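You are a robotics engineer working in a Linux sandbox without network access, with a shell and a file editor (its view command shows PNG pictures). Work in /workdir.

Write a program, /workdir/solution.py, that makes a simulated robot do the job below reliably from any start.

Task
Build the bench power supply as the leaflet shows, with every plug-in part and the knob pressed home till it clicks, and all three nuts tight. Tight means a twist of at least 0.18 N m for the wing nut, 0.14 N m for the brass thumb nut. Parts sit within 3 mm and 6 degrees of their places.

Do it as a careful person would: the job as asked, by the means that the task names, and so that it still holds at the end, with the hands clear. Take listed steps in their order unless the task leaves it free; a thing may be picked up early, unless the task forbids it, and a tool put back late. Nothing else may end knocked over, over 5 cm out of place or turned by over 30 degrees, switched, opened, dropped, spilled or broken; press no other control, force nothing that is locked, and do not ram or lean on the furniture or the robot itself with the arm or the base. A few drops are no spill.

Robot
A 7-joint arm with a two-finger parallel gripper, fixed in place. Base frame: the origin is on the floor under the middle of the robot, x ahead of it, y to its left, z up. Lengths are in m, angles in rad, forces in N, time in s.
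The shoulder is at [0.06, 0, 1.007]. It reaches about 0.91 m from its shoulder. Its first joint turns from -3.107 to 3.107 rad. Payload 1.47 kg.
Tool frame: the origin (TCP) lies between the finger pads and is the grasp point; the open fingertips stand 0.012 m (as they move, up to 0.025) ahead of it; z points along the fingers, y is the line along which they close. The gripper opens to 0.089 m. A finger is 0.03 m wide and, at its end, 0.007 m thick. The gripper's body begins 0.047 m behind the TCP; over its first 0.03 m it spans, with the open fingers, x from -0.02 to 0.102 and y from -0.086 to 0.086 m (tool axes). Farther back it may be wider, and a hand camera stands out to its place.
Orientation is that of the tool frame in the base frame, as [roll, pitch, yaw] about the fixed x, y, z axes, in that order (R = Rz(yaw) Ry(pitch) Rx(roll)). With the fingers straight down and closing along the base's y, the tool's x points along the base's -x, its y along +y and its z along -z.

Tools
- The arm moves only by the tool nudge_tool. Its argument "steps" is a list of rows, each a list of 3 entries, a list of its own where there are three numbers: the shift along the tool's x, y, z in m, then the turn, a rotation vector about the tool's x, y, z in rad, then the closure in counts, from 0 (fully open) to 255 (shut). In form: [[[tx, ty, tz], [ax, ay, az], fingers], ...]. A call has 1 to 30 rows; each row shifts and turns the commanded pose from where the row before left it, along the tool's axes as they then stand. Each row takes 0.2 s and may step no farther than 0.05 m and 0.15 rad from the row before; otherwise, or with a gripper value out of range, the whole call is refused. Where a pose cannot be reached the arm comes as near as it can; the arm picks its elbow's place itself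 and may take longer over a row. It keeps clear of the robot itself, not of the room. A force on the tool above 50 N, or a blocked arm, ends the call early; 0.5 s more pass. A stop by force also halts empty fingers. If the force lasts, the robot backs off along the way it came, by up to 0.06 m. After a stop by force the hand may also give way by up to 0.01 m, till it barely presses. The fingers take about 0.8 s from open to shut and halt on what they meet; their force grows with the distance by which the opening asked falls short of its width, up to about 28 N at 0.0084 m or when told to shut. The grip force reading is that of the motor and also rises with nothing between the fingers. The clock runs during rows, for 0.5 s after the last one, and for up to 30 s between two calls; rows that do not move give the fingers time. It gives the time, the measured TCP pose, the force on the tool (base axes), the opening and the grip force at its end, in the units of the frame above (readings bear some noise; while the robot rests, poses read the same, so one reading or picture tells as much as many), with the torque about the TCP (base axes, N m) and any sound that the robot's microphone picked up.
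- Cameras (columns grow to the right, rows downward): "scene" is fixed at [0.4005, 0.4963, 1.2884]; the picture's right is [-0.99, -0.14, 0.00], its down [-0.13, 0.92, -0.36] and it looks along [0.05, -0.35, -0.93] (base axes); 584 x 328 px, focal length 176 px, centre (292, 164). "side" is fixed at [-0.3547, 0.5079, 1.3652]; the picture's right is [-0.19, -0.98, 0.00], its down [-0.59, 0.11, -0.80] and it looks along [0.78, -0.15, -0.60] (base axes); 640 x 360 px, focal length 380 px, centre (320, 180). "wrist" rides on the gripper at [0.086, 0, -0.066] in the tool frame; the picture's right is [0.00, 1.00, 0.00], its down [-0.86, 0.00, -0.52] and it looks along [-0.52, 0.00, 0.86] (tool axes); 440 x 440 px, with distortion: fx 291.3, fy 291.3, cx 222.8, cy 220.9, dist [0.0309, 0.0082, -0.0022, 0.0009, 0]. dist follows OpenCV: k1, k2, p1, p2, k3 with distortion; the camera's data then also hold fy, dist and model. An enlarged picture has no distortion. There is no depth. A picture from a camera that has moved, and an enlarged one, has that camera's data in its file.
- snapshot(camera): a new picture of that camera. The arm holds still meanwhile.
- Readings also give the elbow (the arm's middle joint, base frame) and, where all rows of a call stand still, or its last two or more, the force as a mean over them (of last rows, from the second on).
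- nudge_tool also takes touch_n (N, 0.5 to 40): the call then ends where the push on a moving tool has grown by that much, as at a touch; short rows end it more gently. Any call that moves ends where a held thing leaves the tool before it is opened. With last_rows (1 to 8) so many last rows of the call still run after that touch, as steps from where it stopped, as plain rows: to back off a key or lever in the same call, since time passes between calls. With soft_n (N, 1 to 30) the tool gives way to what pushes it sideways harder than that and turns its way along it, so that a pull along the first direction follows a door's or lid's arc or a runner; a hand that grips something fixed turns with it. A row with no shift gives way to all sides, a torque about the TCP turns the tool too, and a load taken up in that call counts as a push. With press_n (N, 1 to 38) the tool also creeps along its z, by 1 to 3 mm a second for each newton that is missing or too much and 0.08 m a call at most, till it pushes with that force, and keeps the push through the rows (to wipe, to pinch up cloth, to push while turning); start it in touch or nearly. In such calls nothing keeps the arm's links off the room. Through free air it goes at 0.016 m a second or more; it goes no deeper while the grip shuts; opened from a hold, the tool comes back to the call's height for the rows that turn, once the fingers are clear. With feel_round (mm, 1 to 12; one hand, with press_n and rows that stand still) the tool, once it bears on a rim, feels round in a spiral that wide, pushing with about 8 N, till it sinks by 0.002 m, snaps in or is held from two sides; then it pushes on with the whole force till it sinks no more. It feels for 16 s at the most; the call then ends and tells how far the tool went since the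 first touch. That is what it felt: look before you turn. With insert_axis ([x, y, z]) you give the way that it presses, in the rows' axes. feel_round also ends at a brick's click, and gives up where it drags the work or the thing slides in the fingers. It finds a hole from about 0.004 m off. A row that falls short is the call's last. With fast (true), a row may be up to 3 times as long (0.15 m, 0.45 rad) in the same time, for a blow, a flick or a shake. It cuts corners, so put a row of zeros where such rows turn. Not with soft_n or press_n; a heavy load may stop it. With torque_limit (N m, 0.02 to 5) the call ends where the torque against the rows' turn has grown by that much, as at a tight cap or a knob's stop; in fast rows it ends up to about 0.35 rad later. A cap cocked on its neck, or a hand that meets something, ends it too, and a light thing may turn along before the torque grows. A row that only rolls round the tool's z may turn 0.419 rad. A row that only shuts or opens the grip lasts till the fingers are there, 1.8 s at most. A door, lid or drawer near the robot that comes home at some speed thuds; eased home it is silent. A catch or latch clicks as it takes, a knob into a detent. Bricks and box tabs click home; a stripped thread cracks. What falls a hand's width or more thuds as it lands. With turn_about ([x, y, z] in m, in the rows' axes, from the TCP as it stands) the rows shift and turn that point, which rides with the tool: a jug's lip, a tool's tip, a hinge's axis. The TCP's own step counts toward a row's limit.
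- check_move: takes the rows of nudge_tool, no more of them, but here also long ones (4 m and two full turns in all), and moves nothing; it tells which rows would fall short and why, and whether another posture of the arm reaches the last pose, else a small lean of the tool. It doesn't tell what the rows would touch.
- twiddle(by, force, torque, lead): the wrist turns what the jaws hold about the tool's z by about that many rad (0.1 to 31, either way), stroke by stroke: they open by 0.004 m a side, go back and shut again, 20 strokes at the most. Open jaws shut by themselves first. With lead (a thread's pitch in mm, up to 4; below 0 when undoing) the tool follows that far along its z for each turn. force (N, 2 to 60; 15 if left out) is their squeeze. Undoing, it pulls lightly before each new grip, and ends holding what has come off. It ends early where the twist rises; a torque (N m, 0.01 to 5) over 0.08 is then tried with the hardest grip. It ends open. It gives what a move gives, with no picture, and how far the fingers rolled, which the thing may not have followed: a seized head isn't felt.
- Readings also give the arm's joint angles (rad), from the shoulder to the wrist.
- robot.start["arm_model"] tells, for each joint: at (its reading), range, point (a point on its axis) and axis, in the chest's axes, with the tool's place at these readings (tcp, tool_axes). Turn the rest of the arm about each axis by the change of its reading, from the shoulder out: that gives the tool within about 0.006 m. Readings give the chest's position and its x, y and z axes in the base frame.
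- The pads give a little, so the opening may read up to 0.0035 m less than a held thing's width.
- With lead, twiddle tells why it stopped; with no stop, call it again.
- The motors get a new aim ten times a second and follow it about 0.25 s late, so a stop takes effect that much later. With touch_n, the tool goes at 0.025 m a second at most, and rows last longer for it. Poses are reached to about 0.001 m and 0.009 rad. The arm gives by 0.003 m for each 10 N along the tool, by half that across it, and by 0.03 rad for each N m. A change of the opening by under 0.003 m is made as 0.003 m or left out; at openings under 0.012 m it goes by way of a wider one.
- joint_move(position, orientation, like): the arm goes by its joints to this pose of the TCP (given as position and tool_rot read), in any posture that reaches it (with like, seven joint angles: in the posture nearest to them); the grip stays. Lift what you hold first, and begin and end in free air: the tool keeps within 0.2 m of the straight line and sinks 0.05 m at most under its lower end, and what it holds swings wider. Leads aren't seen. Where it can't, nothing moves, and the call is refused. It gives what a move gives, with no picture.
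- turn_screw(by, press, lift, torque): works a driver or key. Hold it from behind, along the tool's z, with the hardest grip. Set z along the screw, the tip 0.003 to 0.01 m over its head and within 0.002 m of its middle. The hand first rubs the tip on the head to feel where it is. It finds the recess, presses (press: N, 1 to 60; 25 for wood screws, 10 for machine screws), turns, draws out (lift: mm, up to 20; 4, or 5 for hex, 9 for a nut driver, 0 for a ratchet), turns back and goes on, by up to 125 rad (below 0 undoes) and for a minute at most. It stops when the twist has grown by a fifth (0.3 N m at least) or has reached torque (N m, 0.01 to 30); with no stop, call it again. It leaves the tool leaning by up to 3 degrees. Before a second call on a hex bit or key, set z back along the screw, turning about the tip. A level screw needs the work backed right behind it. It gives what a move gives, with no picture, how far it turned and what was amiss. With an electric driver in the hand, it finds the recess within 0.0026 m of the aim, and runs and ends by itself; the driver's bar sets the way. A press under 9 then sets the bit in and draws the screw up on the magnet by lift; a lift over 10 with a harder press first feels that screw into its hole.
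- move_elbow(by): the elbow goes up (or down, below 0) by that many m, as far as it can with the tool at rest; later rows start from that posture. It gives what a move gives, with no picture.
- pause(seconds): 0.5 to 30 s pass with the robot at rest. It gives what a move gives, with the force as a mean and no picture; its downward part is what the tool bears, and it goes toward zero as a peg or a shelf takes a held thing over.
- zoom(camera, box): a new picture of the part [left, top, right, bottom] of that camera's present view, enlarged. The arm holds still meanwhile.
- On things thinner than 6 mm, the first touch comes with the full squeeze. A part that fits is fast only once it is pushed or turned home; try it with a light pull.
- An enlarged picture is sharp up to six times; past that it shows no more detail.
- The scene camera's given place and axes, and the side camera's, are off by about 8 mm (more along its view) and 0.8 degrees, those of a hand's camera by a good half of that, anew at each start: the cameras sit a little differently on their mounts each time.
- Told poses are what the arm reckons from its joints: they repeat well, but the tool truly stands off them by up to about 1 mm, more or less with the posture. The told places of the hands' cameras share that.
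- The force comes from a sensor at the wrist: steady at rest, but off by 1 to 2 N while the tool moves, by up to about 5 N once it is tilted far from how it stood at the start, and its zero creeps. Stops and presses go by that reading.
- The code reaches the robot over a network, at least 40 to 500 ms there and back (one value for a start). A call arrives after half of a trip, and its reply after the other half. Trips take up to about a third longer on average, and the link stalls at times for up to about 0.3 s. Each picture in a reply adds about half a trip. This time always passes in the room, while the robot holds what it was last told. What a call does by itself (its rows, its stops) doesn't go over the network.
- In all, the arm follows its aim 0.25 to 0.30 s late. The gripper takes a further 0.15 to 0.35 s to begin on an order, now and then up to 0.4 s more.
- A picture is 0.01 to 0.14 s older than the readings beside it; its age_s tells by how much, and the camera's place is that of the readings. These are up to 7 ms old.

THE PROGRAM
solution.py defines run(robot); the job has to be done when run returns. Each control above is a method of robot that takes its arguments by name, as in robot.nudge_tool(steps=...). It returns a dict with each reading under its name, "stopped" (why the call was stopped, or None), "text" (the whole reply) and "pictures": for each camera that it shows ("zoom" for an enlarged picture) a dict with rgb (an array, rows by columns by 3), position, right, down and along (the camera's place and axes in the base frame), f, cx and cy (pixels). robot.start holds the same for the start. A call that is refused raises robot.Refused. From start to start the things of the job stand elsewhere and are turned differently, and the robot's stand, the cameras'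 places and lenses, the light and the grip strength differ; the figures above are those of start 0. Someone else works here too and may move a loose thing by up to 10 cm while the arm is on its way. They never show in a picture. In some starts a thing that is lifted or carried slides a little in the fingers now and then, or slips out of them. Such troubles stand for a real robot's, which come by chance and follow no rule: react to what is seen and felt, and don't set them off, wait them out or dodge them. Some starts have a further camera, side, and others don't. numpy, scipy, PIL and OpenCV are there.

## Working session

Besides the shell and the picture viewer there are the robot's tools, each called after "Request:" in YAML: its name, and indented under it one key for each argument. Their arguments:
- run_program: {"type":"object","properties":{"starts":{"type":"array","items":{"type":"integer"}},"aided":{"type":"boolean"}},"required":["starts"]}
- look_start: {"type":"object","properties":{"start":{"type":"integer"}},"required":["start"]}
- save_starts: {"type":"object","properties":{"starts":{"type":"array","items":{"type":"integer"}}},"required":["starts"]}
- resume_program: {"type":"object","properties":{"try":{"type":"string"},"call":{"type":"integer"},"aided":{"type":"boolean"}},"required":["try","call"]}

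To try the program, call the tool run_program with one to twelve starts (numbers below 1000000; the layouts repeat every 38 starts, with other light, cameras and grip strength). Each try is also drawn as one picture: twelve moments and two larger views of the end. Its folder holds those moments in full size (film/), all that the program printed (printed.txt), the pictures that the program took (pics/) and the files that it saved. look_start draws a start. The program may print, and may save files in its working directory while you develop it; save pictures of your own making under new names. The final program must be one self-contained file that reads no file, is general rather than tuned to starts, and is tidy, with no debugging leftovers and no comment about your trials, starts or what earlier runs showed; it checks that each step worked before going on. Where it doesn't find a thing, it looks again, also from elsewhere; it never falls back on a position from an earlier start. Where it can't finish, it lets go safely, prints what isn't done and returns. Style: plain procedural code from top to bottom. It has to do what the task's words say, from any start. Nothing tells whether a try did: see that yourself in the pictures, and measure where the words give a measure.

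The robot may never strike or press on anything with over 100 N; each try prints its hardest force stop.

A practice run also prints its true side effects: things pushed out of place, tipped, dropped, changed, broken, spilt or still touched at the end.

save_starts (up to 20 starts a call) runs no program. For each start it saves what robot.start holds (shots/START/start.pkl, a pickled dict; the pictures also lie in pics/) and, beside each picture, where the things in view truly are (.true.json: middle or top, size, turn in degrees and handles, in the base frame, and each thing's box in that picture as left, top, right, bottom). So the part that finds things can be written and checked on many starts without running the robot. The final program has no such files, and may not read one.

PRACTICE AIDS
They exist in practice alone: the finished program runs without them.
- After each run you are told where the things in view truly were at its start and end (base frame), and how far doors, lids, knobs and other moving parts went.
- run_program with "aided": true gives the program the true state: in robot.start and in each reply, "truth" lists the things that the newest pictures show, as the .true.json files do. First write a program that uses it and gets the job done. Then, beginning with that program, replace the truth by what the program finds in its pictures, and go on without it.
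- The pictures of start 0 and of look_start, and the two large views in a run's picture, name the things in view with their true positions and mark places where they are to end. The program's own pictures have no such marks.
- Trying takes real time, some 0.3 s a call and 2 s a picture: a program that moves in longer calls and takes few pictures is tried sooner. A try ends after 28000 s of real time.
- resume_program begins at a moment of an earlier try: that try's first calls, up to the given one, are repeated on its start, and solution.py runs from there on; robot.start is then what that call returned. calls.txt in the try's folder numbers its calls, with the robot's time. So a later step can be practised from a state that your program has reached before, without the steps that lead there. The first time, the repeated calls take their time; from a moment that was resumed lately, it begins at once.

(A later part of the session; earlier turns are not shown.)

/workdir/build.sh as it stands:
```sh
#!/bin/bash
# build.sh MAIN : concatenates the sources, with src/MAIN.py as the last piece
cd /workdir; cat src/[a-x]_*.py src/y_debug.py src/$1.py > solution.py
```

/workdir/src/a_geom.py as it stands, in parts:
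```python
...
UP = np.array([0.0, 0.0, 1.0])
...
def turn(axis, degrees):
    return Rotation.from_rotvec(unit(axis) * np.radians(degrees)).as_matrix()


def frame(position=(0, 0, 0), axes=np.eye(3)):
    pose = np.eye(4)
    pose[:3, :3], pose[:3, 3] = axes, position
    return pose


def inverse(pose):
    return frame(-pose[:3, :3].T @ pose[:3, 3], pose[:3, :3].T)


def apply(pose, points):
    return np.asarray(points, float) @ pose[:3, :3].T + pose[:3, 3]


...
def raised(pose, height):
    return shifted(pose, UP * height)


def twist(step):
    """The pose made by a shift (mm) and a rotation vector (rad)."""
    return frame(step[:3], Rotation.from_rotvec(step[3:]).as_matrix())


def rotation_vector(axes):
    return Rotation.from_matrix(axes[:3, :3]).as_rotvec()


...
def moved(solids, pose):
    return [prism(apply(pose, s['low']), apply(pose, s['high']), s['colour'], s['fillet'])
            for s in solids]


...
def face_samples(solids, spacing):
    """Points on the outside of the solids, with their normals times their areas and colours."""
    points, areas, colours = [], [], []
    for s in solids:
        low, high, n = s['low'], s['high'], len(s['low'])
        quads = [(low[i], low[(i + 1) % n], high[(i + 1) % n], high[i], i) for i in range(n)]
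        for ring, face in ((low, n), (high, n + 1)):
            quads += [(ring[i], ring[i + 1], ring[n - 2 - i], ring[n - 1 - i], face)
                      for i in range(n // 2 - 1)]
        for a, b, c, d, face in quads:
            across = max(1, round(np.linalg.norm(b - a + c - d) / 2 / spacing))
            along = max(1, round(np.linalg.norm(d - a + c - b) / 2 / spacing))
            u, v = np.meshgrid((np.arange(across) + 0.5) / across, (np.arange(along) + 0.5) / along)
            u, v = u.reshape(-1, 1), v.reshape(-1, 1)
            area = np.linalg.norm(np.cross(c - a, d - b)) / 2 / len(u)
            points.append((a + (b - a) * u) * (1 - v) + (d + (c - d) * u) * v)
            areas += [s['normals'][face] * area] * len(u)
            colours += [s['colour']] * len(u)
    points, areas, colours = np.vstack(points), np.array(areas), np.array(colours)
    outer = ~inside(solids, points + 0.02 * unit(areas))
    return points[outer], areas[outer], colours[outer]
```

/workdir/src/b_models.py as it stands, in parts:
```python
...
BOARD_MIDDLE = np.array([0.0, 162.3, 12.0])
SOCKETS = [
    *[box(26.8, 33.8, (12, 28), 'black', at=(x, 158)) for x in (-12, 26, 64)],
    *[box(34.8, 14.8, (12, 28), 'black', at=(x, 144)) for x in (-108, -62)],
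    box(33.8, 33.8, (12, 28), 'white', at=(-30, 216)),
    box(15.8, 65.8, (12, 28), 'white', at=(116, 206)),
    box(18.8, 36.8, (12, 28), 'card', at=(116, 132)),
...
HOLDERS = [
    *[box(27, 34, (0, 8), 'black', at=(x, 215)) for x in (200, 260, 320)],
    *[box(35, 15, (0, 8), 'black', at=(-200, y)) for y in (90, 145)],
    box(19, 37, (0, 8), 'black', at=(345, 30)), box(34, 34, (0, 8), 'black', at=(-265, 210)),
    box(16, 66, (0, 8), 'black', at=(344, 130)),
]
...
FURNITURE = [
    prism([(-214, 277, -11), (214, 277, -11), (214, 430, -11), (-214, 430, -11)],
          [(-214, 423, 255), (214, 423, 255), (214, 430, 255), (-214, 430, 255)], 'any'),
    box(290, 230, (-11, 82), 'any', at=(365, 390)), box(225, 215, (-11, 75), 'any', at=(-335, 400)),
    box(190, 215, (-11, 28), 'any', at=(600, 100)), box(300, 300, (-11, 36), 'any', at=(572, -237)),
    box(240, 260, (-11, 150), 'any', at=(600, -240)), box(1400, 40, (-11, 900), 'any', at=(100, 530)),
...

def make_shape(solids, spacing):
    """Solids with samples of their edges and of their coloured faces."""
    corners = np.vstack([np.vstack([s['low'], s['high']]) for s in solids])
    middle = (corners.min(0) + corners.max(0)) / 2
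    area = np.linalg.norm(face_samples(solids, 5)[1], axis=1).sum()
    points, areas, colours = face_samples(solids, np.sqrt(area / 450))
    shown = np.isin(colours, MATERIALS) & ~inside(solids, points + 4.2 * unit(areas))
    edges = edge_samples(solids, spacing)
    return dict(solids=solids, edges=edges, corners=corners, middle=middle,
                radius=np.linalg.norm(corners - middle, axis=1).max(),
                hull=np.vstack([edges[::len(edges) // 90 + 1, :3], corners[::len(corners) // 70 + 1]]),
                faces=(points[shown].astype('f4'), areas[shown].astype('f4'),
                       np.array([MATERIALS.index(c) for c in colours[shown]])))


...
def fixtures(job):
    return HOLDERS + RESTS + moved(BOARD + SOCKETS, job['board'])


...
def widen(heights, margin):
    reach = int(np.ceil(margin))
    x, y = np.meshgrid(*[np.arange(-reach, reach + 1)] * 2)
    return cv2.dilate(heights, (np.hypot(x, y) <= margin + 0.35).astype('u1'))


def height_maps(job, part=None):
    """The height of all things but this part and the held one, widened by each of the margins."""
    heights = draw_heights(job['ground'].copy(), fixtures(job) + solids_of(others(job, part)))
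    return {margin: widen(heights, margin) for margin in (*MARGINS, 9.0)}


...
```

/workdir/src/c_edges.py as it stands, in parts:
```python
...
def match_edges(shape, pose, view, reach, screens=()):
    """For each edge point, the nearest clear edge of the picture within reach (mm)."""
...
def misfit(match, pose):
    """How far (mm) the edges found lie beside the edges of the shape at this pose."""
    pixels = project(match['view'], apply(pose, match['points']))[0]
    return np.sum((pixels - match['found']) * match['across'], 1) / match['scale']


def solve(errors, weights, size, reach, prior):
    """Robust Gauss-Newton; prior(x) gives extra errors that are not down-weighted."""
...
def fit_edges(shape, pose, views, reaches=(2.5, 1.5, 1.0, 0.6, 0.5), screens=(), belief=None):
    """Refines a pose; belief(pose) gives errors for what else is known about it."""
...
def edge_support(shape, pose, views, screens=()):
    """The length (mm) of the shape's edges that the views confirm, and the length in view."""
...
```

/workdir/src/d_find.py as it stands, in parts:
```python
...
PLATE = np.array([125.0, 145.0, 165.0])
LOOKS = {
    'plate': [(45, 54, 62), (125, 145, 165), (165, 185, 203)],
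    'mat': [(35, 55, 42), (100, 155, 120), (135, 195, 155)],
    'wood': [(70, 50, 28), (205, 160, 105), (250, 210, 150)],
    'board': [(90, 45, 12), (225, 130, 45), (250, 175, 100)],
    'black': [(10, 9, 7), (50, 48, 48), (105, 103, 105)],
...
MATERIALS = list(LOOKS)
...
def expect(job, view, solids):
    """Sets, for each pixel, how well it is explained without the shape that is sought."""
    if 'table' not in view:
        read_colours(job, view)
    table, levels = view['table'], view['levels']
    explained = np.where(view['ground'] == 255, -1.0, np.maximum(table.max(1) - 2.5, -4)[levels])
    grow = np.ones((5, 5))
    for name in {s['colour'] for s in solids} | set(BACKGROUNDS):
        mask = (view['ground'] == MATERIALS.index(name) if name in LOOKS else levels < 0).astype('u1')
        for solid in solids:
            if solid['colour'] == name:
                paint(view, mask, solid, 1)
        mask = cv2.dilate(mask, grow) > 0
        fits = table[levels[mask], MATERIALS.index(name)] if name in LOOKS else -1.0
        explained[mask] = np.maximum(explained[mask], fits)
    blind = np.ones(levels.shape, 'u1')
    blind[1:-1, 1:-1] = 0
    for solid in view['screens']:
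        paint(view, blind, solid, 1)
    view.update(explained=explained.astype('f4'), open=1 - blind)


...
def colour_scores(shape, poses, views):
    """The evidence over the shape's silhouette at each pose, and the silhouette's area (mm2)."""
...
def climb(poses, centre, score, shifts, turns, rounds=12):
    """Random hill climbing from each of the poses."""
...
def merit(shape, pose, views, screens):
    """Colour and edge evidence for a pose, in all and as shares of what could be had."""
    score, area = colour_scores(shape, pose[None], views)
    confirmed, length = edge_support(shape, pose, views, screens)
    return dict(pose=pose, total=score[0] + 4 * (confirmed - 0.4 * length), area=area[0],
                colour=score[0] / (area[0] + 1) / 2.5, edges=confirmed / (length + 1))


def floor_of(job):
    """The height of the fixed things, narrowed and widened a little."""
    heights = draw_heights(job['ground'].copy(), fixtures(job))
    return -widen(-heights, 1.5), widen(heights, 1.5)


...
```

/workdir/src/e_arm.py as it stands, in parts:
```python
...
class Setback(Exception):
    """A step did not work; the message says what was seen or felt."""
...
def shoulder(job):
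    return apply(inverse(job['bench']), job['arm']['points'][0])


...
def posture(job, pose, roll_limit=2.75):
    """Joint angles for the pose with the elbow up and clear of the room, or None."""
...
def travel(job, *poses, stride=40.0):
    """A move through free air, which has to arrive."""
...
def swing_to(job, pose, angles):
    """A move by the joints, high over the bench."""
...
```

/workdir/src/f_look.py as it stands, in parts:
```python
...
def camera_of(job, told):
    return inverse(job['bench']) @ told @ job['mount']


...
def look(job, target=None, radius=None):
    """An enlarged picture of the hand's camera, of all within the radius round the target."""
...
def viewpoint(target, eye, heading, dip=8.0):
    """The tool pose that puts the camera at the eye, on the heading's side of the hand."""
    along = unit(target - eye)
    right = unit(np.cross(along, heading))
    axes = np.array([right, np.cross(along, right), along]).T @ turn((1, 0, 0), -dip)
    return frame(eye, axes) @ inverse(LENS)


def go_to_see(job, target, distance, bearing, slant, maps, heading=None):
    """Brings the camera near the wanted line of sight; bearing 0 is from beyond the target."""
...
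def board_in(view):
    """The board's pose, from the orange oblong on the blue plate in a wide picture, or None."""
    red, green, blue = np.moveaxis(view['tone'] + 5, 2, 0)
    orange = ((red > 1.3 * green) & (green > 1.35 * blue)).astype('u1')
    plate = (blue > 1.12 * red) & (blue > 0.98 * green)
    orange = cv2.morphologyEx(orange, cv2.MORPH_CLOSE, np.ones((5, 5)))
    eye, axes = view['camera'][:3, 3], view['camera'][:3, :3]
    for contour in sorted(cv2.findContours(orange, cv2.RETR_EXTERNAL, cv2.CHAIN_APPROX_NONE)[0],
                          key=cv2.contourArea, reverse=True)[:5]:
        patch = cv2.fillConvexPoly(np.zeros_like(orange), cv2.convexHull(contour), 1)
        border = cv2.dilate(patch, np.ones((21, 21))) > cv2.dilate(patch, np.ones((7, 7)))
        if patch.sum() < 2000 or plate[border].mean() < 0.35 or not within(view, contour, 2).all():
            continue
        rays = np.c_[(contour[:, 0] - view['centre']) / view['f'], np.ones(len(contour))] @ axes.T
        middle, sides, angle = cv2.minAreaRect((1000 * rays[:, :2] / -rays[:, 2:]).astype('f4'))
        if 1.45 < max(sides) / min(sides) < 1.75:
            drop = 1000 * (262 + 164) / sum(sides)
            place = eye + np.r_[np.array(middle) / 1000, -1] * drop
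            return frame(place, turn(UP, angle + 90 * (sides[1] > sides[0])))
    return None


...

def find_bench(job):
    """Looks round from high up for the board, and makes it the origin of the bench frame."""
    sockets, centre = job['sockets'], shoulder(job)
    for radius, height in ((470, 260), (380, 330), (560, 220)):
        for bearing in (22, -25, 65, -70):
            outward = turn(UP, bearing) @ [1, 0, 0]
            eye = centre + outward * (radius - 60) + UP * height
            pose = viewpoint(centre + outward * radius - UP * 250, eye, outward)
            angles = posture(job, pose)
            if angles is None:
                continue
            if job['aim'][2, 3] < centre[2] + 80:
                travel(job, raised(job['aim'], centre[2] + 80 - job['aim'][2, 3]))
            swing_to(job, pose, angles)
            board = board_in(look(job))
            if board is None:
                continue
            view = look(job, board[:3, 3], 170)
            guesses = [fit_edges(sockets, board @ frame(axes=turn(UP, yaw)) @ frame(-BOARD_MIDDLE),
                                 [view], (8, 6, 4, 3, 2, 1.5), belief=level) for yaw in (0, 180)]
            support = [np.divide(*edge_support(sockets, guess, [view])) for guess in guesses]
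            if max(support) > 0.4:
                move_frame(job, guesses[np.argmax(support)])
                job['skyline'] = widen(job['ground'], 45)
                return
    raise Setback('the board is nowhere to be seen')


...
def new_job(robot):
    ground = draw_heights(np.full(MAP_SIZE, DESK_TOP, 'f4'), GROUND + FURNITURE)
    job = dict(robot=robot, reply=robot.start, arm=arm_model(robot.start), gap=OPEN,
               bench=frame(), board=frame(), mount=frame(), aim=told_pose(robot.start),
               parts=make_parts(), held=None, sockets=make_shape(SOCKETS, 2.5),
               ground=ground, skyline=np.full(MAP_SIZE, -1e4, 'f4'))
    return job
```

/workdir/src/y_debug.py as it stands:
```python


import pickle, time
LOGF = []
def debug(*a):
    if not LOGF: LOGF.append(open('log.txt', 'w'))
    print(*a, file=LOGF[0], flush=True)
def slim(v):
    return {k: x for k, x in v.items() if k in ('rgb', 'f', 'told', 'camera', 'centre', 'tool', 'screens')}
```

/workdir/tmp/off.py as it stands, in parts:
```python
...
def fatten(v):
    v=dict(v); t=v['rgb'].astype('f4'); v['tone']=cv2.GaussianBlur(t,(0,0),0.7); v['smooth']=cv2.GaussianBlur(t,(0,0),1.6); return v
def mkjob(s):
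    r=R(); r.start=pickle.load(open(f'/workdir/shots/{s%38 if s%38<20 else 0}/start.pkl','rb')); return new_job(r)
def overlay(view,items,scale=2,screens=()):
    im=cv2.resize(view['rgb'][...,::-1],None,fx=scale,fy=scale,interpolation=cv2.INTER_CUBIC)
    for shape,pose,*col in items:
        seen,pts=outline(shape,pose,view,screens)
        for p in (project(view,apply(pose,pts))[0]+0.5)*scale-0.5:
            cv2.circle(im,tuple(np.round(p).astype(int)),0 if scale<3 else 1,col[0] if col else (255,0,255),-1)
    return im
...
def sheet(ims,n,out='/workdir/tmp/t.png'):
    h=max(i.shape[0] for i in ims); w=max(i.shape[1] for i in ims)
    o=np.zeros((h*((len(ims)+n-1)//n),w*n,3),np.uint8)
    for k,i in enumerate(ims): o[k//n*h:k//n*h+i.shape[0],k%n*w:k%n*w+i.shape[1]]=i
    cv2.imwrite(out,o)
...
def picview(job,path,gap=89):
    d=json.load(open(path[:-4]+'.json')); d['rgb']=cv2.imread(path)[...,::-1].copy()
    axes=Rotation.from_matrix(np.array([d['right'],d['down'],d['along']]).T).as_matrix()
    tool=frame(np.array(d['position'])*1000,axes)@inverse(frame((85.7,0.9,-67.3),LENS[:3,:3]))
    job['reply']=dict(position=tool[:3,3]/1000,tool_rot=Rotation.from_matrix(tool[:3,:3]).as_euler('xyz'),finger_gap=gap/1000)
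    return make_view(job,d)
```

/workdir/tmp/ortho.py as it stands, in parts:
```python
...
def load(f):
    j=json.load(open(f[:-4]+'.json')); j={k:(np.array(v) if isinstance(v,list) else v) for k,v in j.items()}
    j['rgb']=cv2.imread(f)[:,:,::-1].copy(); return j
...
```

```bash
cd /workdir && python3 - <<'E'
s=open('/workdir/src/f_look.py').read()
s=s.replace('''    """The board's pose, from the orange oblong on the blue plate in a wide picture, or None."""''','''    """The orange oblong's pose and the colour of the blue plate round it, or None."""''')
s=s.replace('''            return frame(place, turn(UP, angle + 90 * (sides[1] > sides[0])))
''','''            return (frame(place, turn(UP, angle + 90 * (sides[1] > sides[0]))),
                    np.median(view['tone'][border & plate], 0))
''')
old=s[s.index("def find_bench"):s.index("ZONES =")]
new='''def align(job, shape, pose, views, shift, yaw):
    """Fits a level shape whose pose is known to within about this shift (mm) and yaw (degrees)."""
    for view in views:
        expect(job, view, [])
    poses, scores = climb(np.array([pose] * 4), shape['middle'], lambda p: colour_scores(shape, p, views)[0],
                          shift, (0, 0, yaw), 16)
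    return fit_edges(shape, poses[scores.argmax()], views, (2, 1.5, 1, 0.8), belief=level)


def move_frame(job, change, views=()):
    """Takes a pose of the bench frame as its new origin."""
    job['bench'], job['aim'] = job['bench'] @ change, inverse(change) @ job['aim']
    for view in views:
        view.update(screens=moved(view['screens'], inverse(change)), camera=camera_of(job, view['told']))
        view.pop('table', None)


def recognise_board(job, view, board, plate):
    """Makes the board the origin of the bench frame, if its sockets are where they belong."""
    sockets, before = job['sockets'], job['bench']
    job['cast'] = plate / PLATE / (plate / PLATE)[1]
    guesses = []
    for yaw in (0, 180):
        guess = before @ board @ frame(axes=turn(UP, yaw)) @ frame(-BOARD_MIDDLE)
        move_frame(job, inverse(job['bench']) @ guess, [view])
        pose = align(job, sockets, frame(), [view], 6.0, 1.5)
        guesses.append((merit(sockets, pose, [view], [])['colour'], guess @ pose))
    share, best = max(guesses, key=lambda g: g[0])
    debug('board', [round(g[0], 2) for g in guesses])
    move_frame(job, inverse(job['bench']) @ (best if share > 0.4 else before))
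    return share > 0.4


def find_bench(job):
    """Looks round from high up till the board is seen."""
    centre = shoulder(job)
    for radius, height in ((470, 260), (380, 330), (560, 220)):
        for bearing in (22, 60, -20, -65):
            outward = turn(UP, bearing) @ [1, 0, 0]
            eye = centre + outward * (radius - 60) + UP * height
            pose = viewpoint(centre + outward * radius - UP * 250, eye, outward)
            angles = posture(job, pose)
            if angles is None:
                continue
            if job['aim'][2, 3] < centre[2] + 80:
                travel(job, raised(job['aim'], centre[2] + 80 - job['aim'][2, 3]))
            swing_to(job, pose, angles)
            seen = board_in(look(job))
            if seen and recognise_board(job, look(job, seen[0][:3, 3], 170), *seen):
                job['skyline'] = widen(job['ground'], 45)
                return
    raise Setback('the board is nowhere to be seen')


def fit_mount(job, views):
    """Finds the camera's error on its mount and the board's pose that make the views agree."""
    sockets = job['sockets']
    poses = [align(job, sockets, frame(), [view], 6.0, 1.0) for view in views]
    for reach in (20.0, 3.0, 1.5, 1.0, 0.8, 0.6):
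        matches = [match_edges(sockets, p, v, min(reach, 1.0), v['screens']) for p, v in zip(poses, views)]

        def errors(x):
            return np.concatenate([
                misfit({**m, 'view': {**v, 'camera': v['camera'] @ twist(x[6:])}}, twist(x[:6]))
                for m, v in zip(matches, views)])

        step = solve(errors, np.concatenate([m['strength'] * m['length'] for m in matches]), 12, reach,
                     lambda x: x * np.tile([0.3, 0.3, 0.3, 100, 100, 100], 2))
        job['mount'] = job['mount'] @ twist(step[6:])
        before = [view['camera'] for view in views]
        move_frame(job, twist(step[:6]), views)
        poses = [view['camera'] @ inverse(camera) @ pose if reach > 2 else frame()
                 for view, camera, pose in zip(views, before, poses)]
    support = [np.divide(*edge_support(sockets, frame(), [view])) for view in views]
    debug('calibrate', np.round(support, 2), np.round(job['mount'][:3, 3], 2), np.round(np.degrees(rotation_vector(job['mount'])), 2), np.round(job['bench'][:3, 3], 2), np.round(np.degrees(rotation_vector(job['bench'])), 2))
    return np.median(support) > 0.55


def calibrate(job):
    """Looks at the board from all sides, to learn how the camera sits on its mount."""
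    maps = height_maps(job)
    for distance in (290, 320, 260):
        views = []
        for bearing, slant in ((0, 0), (100, 42), (60, 30), (180, 15), (-60, 30), (-100, 42)):
            go_to_see(job, BOARD_MIDDLE, distance, bearing, slant, maps)
            views.append(look(job, BOARD_MIDDLE, 125))
        if fit_mount(job, views):
            return
    raise Setback('the views of the board do not agree')


def fit_plate(job, views):
    """Makes the plate the origin of the bench frame; the board has some play on it."""
    holders = make_shape(HOLDERS, 2.0)
    plate = align(job, holders, frame(), views, 1.5, 1.0)
    debug('plate', np.round(plate[:3, 3], 2), np.round(np.degrees(rotation_vector(plate)), 2), round(np.divide(*edge_support(holders, plate, views)), 2))
    move_frame(job, plate, views)
    job['board'] = inverse(plate)
    job['floor'] = floor_of(job)


'''
s=s.replace(old,new)
s=s.replace("held=None,","held=None, cast=np.ones(3),")
open('/workdir/src/f_look.py','w').write(s)
E
./build.sh z_survey; cat > tmp/t_cal.py <<'E'
from off import *
S.debug=print
os.makedirs('/workdir/tmp/sv',exist_ok=True)
for d in sys.argv[1:]:
    s=int(d.split('start')[-1]); job=mkjob(s); t=time.time()
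    P=sorted(glob.glob(d+'/pics/*zoom.png')); 
    k=max(i for i,p in enumerate(P) if json.load(open(p[:-4]+'.json'))['f']<310)
    seen=board_in(picview(job,P[k])); print('==',s,recognise_board(job,picview(job,P[k+1]),*seen),job['cast'],job['bench'][:3,3])
    fit_mount(job,[picview(job,p) for p in P[k+2:k+8]])
    if len(P)>k+23:
        V=[picview(job,p) for p in P[k+8:k+24]]
        fit_plate(job,V); print(job['bench'][:3,3],np.degrees(rotation_vector(job['bench'])),apply(job['board'],BOARD_MIDDLE),time.time()-t)
        pickle.dump(dict(V=[slim(v) for v in V],**{k:job[k] for k in('bench','board','mount','cast')}),open(f'/workdir/tmp/sv/{s}.pkl','wb'))
E
cd tmp && python3 t_cal.py ../runs/009_start0 ../runs/010_start*
```

```text
board [np.float32(-0.32), np.float32(0.62)]
== 0 True [1.02 1.   0.98] [321.24 230.02 753.49]
calibrate [0.54 0.56 0.61 0.43 0.45 0.5 ] [ 6.18 -0.9   0.97] [ 0.1  -1.44  2.17] [320.41 231.12 751.81] [  0.22  -0.53 -47.45]
plate [ 8.84 -2.09 -2.85] [0.  0.  2.9] 0.3
[324.88 223.2  749.01] [  0.21  -0.53 -44.56] [ -0.53 164.63  14.84] 4.831806898117065
board [np.float32(-0.29), np.float32(0.76)]
== 1 True [1.   1.   0.94] [260.42 297.54 742.29]
calibrate [0.49 0.56 0.83 0.48 0.49 0.76] [10.18  2.6  -4.82] [ 0.25 -2.5   2.66] [247.57 303.88 751.27] [ -0.07   0.37 -48.3 ]
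plate [ 8.32 -0.57 -1.24] [0.   0.   3.34] 0.37
[252.68 297.29 749.99] [ -0.06   0.37 -44.96] [  1.18 163.07  13.24] 4.652522802352905
board [np.float32(-0.34), np.float32(0.68)]
== 10 True [1.02 1.   0.98] [254.57 366.55 751.21]
calibrate [0.46 0.5  0.48 0.48 0.72 0.85] [12.2  -7.24  1.63] [-0.37 -2.79  2.74] [246.66 376.43 751.4 ] [ -0.2    0.68 -49.29]
plate [13.38 -1.21 -0.01] [ 0.   -0.    4.87] 0.35
[254.47 365.5  751.27] [ -0.17   0.69 -44.42] [  0.55 164.06  12.01] 4.503476858139038
board [np.float32(-0.33), np.float32(0.71)]
== 2 True [1.06 1.   0.95] [289.22 330.3  753.88]
calibrate [0.42 0.51 0.68 0.52 0.8  0.74] [ 6.03 -0.22 -3.05] [ 0.1  -1.77  2.22] [284.2  338.16 753.5 ] [ -0.19   0.53 -48.08]
plate [ 7.79  0.22 -0.84] [-0.   -0.    3.36] 0.42
[289.56 332.51 752.6 ] [ -0.17   0.53 -44.72] [  1.71 162.26  12.85] 4.662915229797363
board [np.float32(-0.38), np.float32(0.64)]
== 3 True [1.   1.   0.93] [362.75 268.65 760.91]
calibrate [0.46 0.39 0.61 0.43 0.47 0.35] [16.24 -3.27  6.43] [-1.21 -3.14  5.03] [348.07 273.43 755.32] [ -0.62  -0.46 -51.03]
board [np.float32(-0.28), np.float32(0.72)]
== 4 True [0.98 1.   0.97] [343.68 -69.18 754.33]
calibrate [0.39 0.43 0.6  0.4  0.43 0.37] [ 7.01 -1.88 -2.64] [-1.38 -2.02  3.23] [338.52 -59.03 756.33] [ -0.9   -0.23 -94.04]
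plate [10.64 -0.82 -4.77] [-0.    0.    3.66] 0.28
[336.91 -69.64 751.71] [ -0.9   -0.2  -90.38] [ -0.21 163.47  16.77] 4.6693010330200195
board [np.float32(-0.34), np.float32(0.63)]
== 5 True [1.02 1.   0.94] [325.31 301.73 747.39]
calibrate [0.47 0.73 0.79 0.45 0.85 0.78] [ 9.54 -0.6  -6.04] [-0.52 -1.47  1.94] [320.29 301.56 753.03] [  0.16   0.05 -47.13]
board [np.float32(-0.34), np.float32(0.8)]
== 6 True [1.02 1.   0.95] [288.26 -25.59 740.91]
calibrate [0.52 0.63 0.54 0.47 0.87 0.81] [ 5.49 -5.32 -9.91] [-0.23 -1.64  1.95] [289.88 -12.28 751.33] [  0.24   0.5  -92.51]
board [np.float32(-0.28), np.float32(0.54)]
== 7 True [1.05 1.   0.92] [344.12 -73.68 747.07]
calibrate [0.33 0.48 0.54 0.44 0.77 0.64] [ 2.14  3.78 -7.09] [-0.11 -0.52  0.31] [338.5  -71.82 756.32] [ -0.06   0.46 -89.68]
plate [-2.6  -0.66 -0.99] [-0.    0.02 -0.36] 0.54
[337.82 -69.22 755.34] [ -0.04   0.48 -90.04] [  1.58 162.97  12.99] 5.138488531112671
board [np.float32(-0.37), np.float32(0.64)]
== 8 True [0.95 1.   0.97] [432.11 273.75 750.09]
calibrate [0.39 0.4  0.64 0.37 0.45 0.5 ] [ 9.74 -1.18 -4.53] [-1.12 -1.67  2.97] [422.05 269.48 754.72] [ -0.37  -0.52 -49.09]
board [np.float32(-0.31), np.float32(0.61)]
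== 9 True [0.97 1.   1.  ] [363.85 331.68 753.14]
calibrate [0.5  0.38 0.52 0.45 0.5  0.37] [11.42 -0.86 -4.72] [-0.48 -3.44  3.79] [350.77 341.74 754.04] [ -0.17  -0.52 -49.75]
plate [ 9.15 -6.36 -1.97] [-0.    0.    5.23] 0.31
[351.85 330.63 752.14] [ -0.19  -0.51 -44.52] [  6.25 168.8   13.97] 4.696441173553467
```

```bash
cd /workdir/tmp && cat > t_cal2.py <<'E'
from off import *
S.debug=print
d=sys.argv[1]
s=int(d.split('start')[-1]); job=mkjob(s); t=time.time()
P=sorted(glob.glob(d+'/pics/*zoom.png')); 
k=max(i for i,p in enumerate(P) if json.load(open(p[:-4]+'.json'))['f']<310)
seen=board_in(picview(job,P[k])); print('==',s,recognise_board(job,picview(job,P[k+1]),*seen),job['cast'],job['bench'][:3,3])
V=[picview(job,p) for p in P[k+2:k+8]]; ims=[]
for v in V:
    p=align(job,job['sockets'],frame(),[v],6.0,1.0); print(p[:3,3],np.degrees(rotation_vector(p)),np.divide(*edge_support(job['sockets'],p,[v])),v['gain'])
    ims.append(overlay(v,[(job['sockets'],p,(255,255,0))],1.4))
sheet(ims,3)
E
python3 t_cal2.py ../runs/010_start9
```

```text
board [np.float32(-0.31), np.float32(0.61)]
== 9 True [0.97 1.   1.  ] [363.85 331.68 753.14]
[ 0.81 -5.25 -0.62] [0.   0.   0.35] 0.4929920944226554 [0.85 0.88 0.88]
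[-1.83  1.67 -3.28] [-0.   -0.    0.89] 0.44479792987029865 [1.04 1.08 1.08]
[-1.9  -2.82 -1.16] [0.   0.   0.37] 0.3286692499939769 [0.87 0.9  0.9 ]
[ 2.45 -0.87 -0.27] [0.   0.   0.95] 0.4416314636479447 [1.15 1.19 1.19]
[-3.94 -7.1  -3.19] [0.   0.   0.78] 0.4711413748080041 [0.91 0.94 0.94]
[-5.23 -5.38 -2.59] [-0.    0.    1.83] 0.3519570966948007 [1.08 1.11 1.12]
```

View /workdir/tmp/t.png

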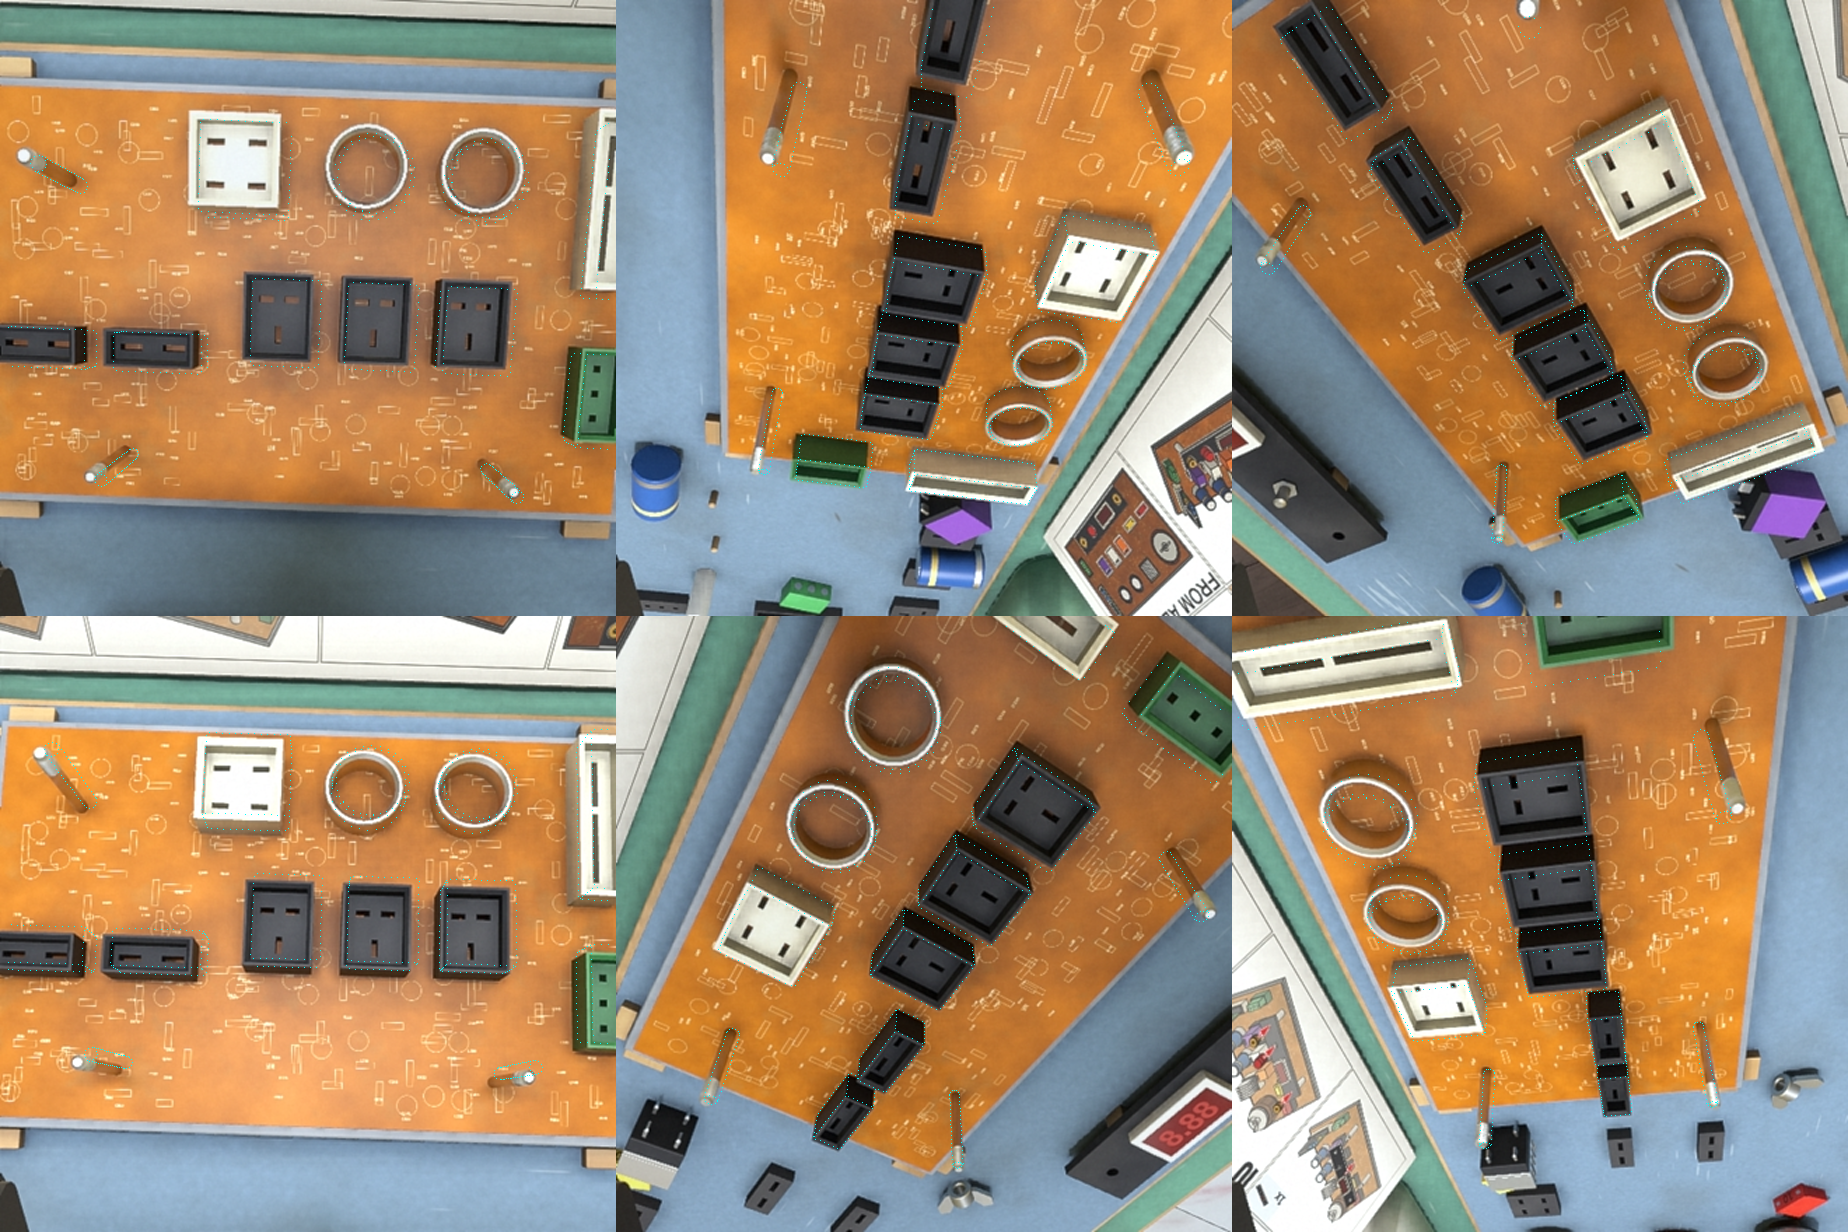

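```bash
cd /workdir && python3 - <<'E'
s=open('/workdir/src/a_geom.py').read()
old=s[s.index("            across = max(1"):s.index("            points.append((a +")]
new='''            whole = np.linalg.norm(np.cross(c - a, d - b)) / 2
            count = max(1, round(whole / spacing ** 2))
            order = np.arange(count)[:, None]
            u, v = (order + 0.5) / count, ((order + len(points)) * 0.618034) % 1
            u, v = (u, v) if np.linalg.norm(b - a) > np.linalg.norm(d - a) else (v, u)
            area = whole / count
'''
s=s.replace(old,new)
open('/workdir/src/a_geom.py','w').write(s)
s=open('/workdir/src/b_models.py').read()
s=s.replace("def make_shape(solids, spacing):","def make_shape(solids, spacing, samples=450):").replace("np.sqrt(area / 450)","np.sqrt(area / samples)")
open('/workdir/src/b_models.py','w').write(s)
s=open('/workdir/src/f_look.py').read()
s=s.replace("make_shape(SOCKETS, 2.5)","make_shape(SOCKETS, 2.5, 3000)").replace("make_shape(HOLDERS, 2.0)","make_shape(HOLDERS, 2.0, 1500)")
open('/workdir/src/f_look.py','w').write(s)
E
./build.sh z_survey; cd tmp; python3 t_cal2.py ../runs/010_start9; python3 t_cal.py ../runs/009_start0 ../runs/010_start*
```

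```text
board [np.float32(-0.37), np.float32(0.43)]
== 9 True [0.97 1.   1.  ] [361.86 329.29 755.4 ]
[-1.54  0.23  0.25] [-0.   -0.   -0.07] 0.7698349325562597 [0.85 0.88 0.88]
[  6.07   4.08 -10.86] [0.   0.   0.36] 0.4004399646866134 [1.04 1.08 1.08]
[-4.96  3.2  -0.71] [ 0.   -0.    0.02] 0.8755670513508408 [0.87 0.9  0.9 ]
[-1.59  1.34 -0.8 ] [-0.  -0.  -0.1] 0.49812578941360797 [1.15 1.19 1.19]
[-2.24 -2.71 -3.01] [-0.   -0.    0.02] 0.5896051852049884 [0.91 0.94 0.94]
[-5.76 -3.46 -5.44] [-0.   -0.    0.28] 0.49084676277466865 [1.07 1.11 1.11]
board [np.float32(-0.43), np.float32(0.49)]
== 0 True [1.02 1.   0.98] [322.48 228.72 744.62]
calibrate [0.7  0.71 0.74 0.74 0.51 0.56] [-0.37 -2.78  4.22] [-0.02  0.16  0.17] [325.26 226.37 750.66] [  0.03  -0.48 -44.93]
plate [-0.25 -0.36 -2.45] [-0.   -0.   -0.06] 0.59
[324.85 226.28 748.21] [  0.03  -0.48 -44.99] [  0.09 162.66  14.45] 10.097671270370483
board [np.float32(-0.4), np.float32(0.5)]
== 1 True [1.   1.   0.94] [260.55 297.03 740.  ]
calibrate [0.7  0.79 0.81 0.52 0.48 0.6 ] [-1.13  1.88 -6.72] [-0.12  0.18 -0.34] [255.9  295.1  752.11] [ -0.15  -0.45 -44.19]
plate [-2.64 -0.86 -1.21] [ 0.    0.03 -0.86] 0.55
[253.41 296.32 750.88] [ -0.13  -0.43 -45.05] [  0.19 163.19  13.21] 8.121864557266235
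board [np.float32(-0.39), np.float32(0.47)]
== 10 True [1.02 1.   0.98] [252.27 364.4  751.42]
calibrate [0.75 0.5  0.75 0.84 0.75 0.69] [-0.67 -5.93  0.61] [-0.31  0.06 -0.18] [254.23 368.49 751.78] [ -0.19  -0.02 -45.25]
plate [ 1.13 -1.11 -0.6 ] [0.   0.02 0.28] 0.65
[254.23 366.91 751.18] [ -0.18   0.   -44.97] [ -0.32 163.42  12.59] 8.343683242797852
board [np.float32(-0.4), np.float32(0.45)]
== 2 True [1.06 1.   0.95] [289.26 329.84 748.71]
calibrate [0.65 0.84 0.81 0.85 0.88 0.79] [-4.4  -0.06 -1.32] [ 0.25  0.66 -0.26] [290.64 331.04 751.39] [ -0.06  -0.04 -44.57]
plate [-0.93  0.79  1.53] [ 0.01  0.04 -0.44] 0.6
[290.53 332.26 752.92] [ -0.04   0.   -45.01] [ -0.31 161.51  10.46] 7.339049577713013
board [np.float32(-0.42), np.float32(0.47)]
== 3 True [1.   1.   0.93] [364.18 270.03 754.54]
calibrate [0.75 0.81 0.84 0.81 0.9  0.84] [ 5.01 -1.99 12.45] [-0.6  -0.07  0.07] [359.27 260.83 751.8 ] [ -0.02   0.01 -45.21]
board [np.float32(-0.4), np.float32(0.52)]
== 4 True [0.98 1.   0.97] [341.95 -72.24 752.29]
calibrate [0.72 0.82 0.85 0.79 0.87 0.81] [-0.16  1.13  3.83] [-0.32  0.09 -0.34] [338.26 -71.24 751.45] [ -0.08   0.05 -89.73]
plate [-1.28  0.17  0.32] [-0.01 -0.   -0.26] 0.66
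[338.43 -69.97 751.77] [ -0.09   0.06 -89.99] [  0.54 162.13  11.69] 8.00540566444397
board [np.float32(-0.38), np.float32(0.41)]
== 5 True [1.02 1.   0.94] [322.59 302.7  748.61]
calibrate [0.73 0.78 0.8  0.75 0.85 0.77] [ 3.31 -1.99 -4.72] [-0.53 -0.09  0.71] [324.1  297.87 751.43] [  0.08  -0.05 -45.28]
board [np.float32(-0.39), np.float32(0.59)]
== 6 True [1.02 1.   0.95] [287.12 -21.47 739.58]
calibrate [0.7  0.85 0.88 0.59 0.88 0.78] [-4.79 -2.71 -9.8 ] [ 0.17  0.6  -0.29] [289.76 -20.68 751.41] [  0.04   0.08 -89.35]
board [np.float32(-0.39), np.float32(0.41)]
== 7 True [1.05 1.   0.92] [343.65 -72.22 748.77]
calibrate [0.74 0.82 0.84 0.73 0.59 0.52] [-2.54  0.41 -3.57] [-0.28  0.36 -0.26] [339.3  -73.22 752.48] [ -0.35   0.01 -88.92]
plate [-3.52  0.14 -2.17] [-0.   -0.01 -1.14] 0.42
[339.37 -69.71 750.3 ] [ -0.36  -0.   -90.07] [  0.28 162.2   14.18] 7.909273386001587
board [np.float32(-0.41), np.float32(0.45)]
== 8 True [0.95 1.   0.97] [433.44 268.03 754.37]
calibrate [0.55 0.75 0.79 0.77 0.79 0.74] [-0.18 -0.49  0.54] [-0.51  0.9  -0.77] [431.31 260.29 750.61] [  0.13  -0.05 -44.52]
board [np.float32(-0.37), np.float32(0.43)]
== 9 True [0.97 1.   1.  ] [361.86 329.29 755.4 ]
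calibrate [0.75 0.81 0.87 0.68 0.88 0.77] [-1.61  0.2   4.07] [ 0.07 -0.29 -0.01] [358.06 332.38 751.96] [ -0.08   0.13 -45.29]
plate [ 1.1  -0.36  0.22] [ 0.   -0.03  0.3 ] 0.67
[358.57 331.34 752.18] [ -0.09   0.1  -44.99] [ -0.24 162.67  11.77] 8.184423446655273
```

```bash
cd /workdir/tmp && cat > t_lab.py <<'E'
from off import *
ims=[]
def labmap(v):
    T=v['table'][v['levels']]; b=T.argmax(2); cols=np.array([LOOKS[m][1] for m in MATERIALS]).clip(0,255)
    cols[MATERIALS.index('steel')]=(0,255,255); cols[MATERIALS.index('white')]=(255,255,255); cols[MATERIALS.index('black')]=0; cols[MATERIALS.index('core')]=(90,0,90)
    return cols[b][...,::-1].astype('u1'), cv2.cvtColor((255+T.max(2)*31).astype('u1'),cv2.COLOR_GRAY2BGR), cv2.cvtColor(np.clip((T.max(2)-v['explained'])*100,0,255).astype('u1'),cv2.COLOR_GRAY2BGR)
for s,k in ((9,3),(2,9),(1,10)):
    job=mkjob(s); D=pickle.load(open(f'sv/{s}.pkl','rb')); job.update(D); v=fatten(D['V'][k])
    expect(job,v,fixtures(job)+FURNITURE); print(v['gain'])
    ims+=[v['rgb'][...,::-1],*labmap(v)]
d='../runs/010_start9'; job=mkjob(9);D=pickle.load(open(f'sv/9.pkl','rb')); job.update(D)
P=sorted(glob.glob(d+'/pics/*zoom.png')); k=max(i for i,p in enumerate(P) if json.load(open(p[:-4]+'.json'))['f']<310)
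v=picview(job,P[k+3]); expect(job,v,[]); ims+=[v['rgb'][...,::-1],*labmap(v)]
sheet(ims,4)
E
python3 t_lab.py
```

```text
[1.09 1.13 1.13]
[1.35 1.27 1.21]
[1.26 1.26 1.18]
```

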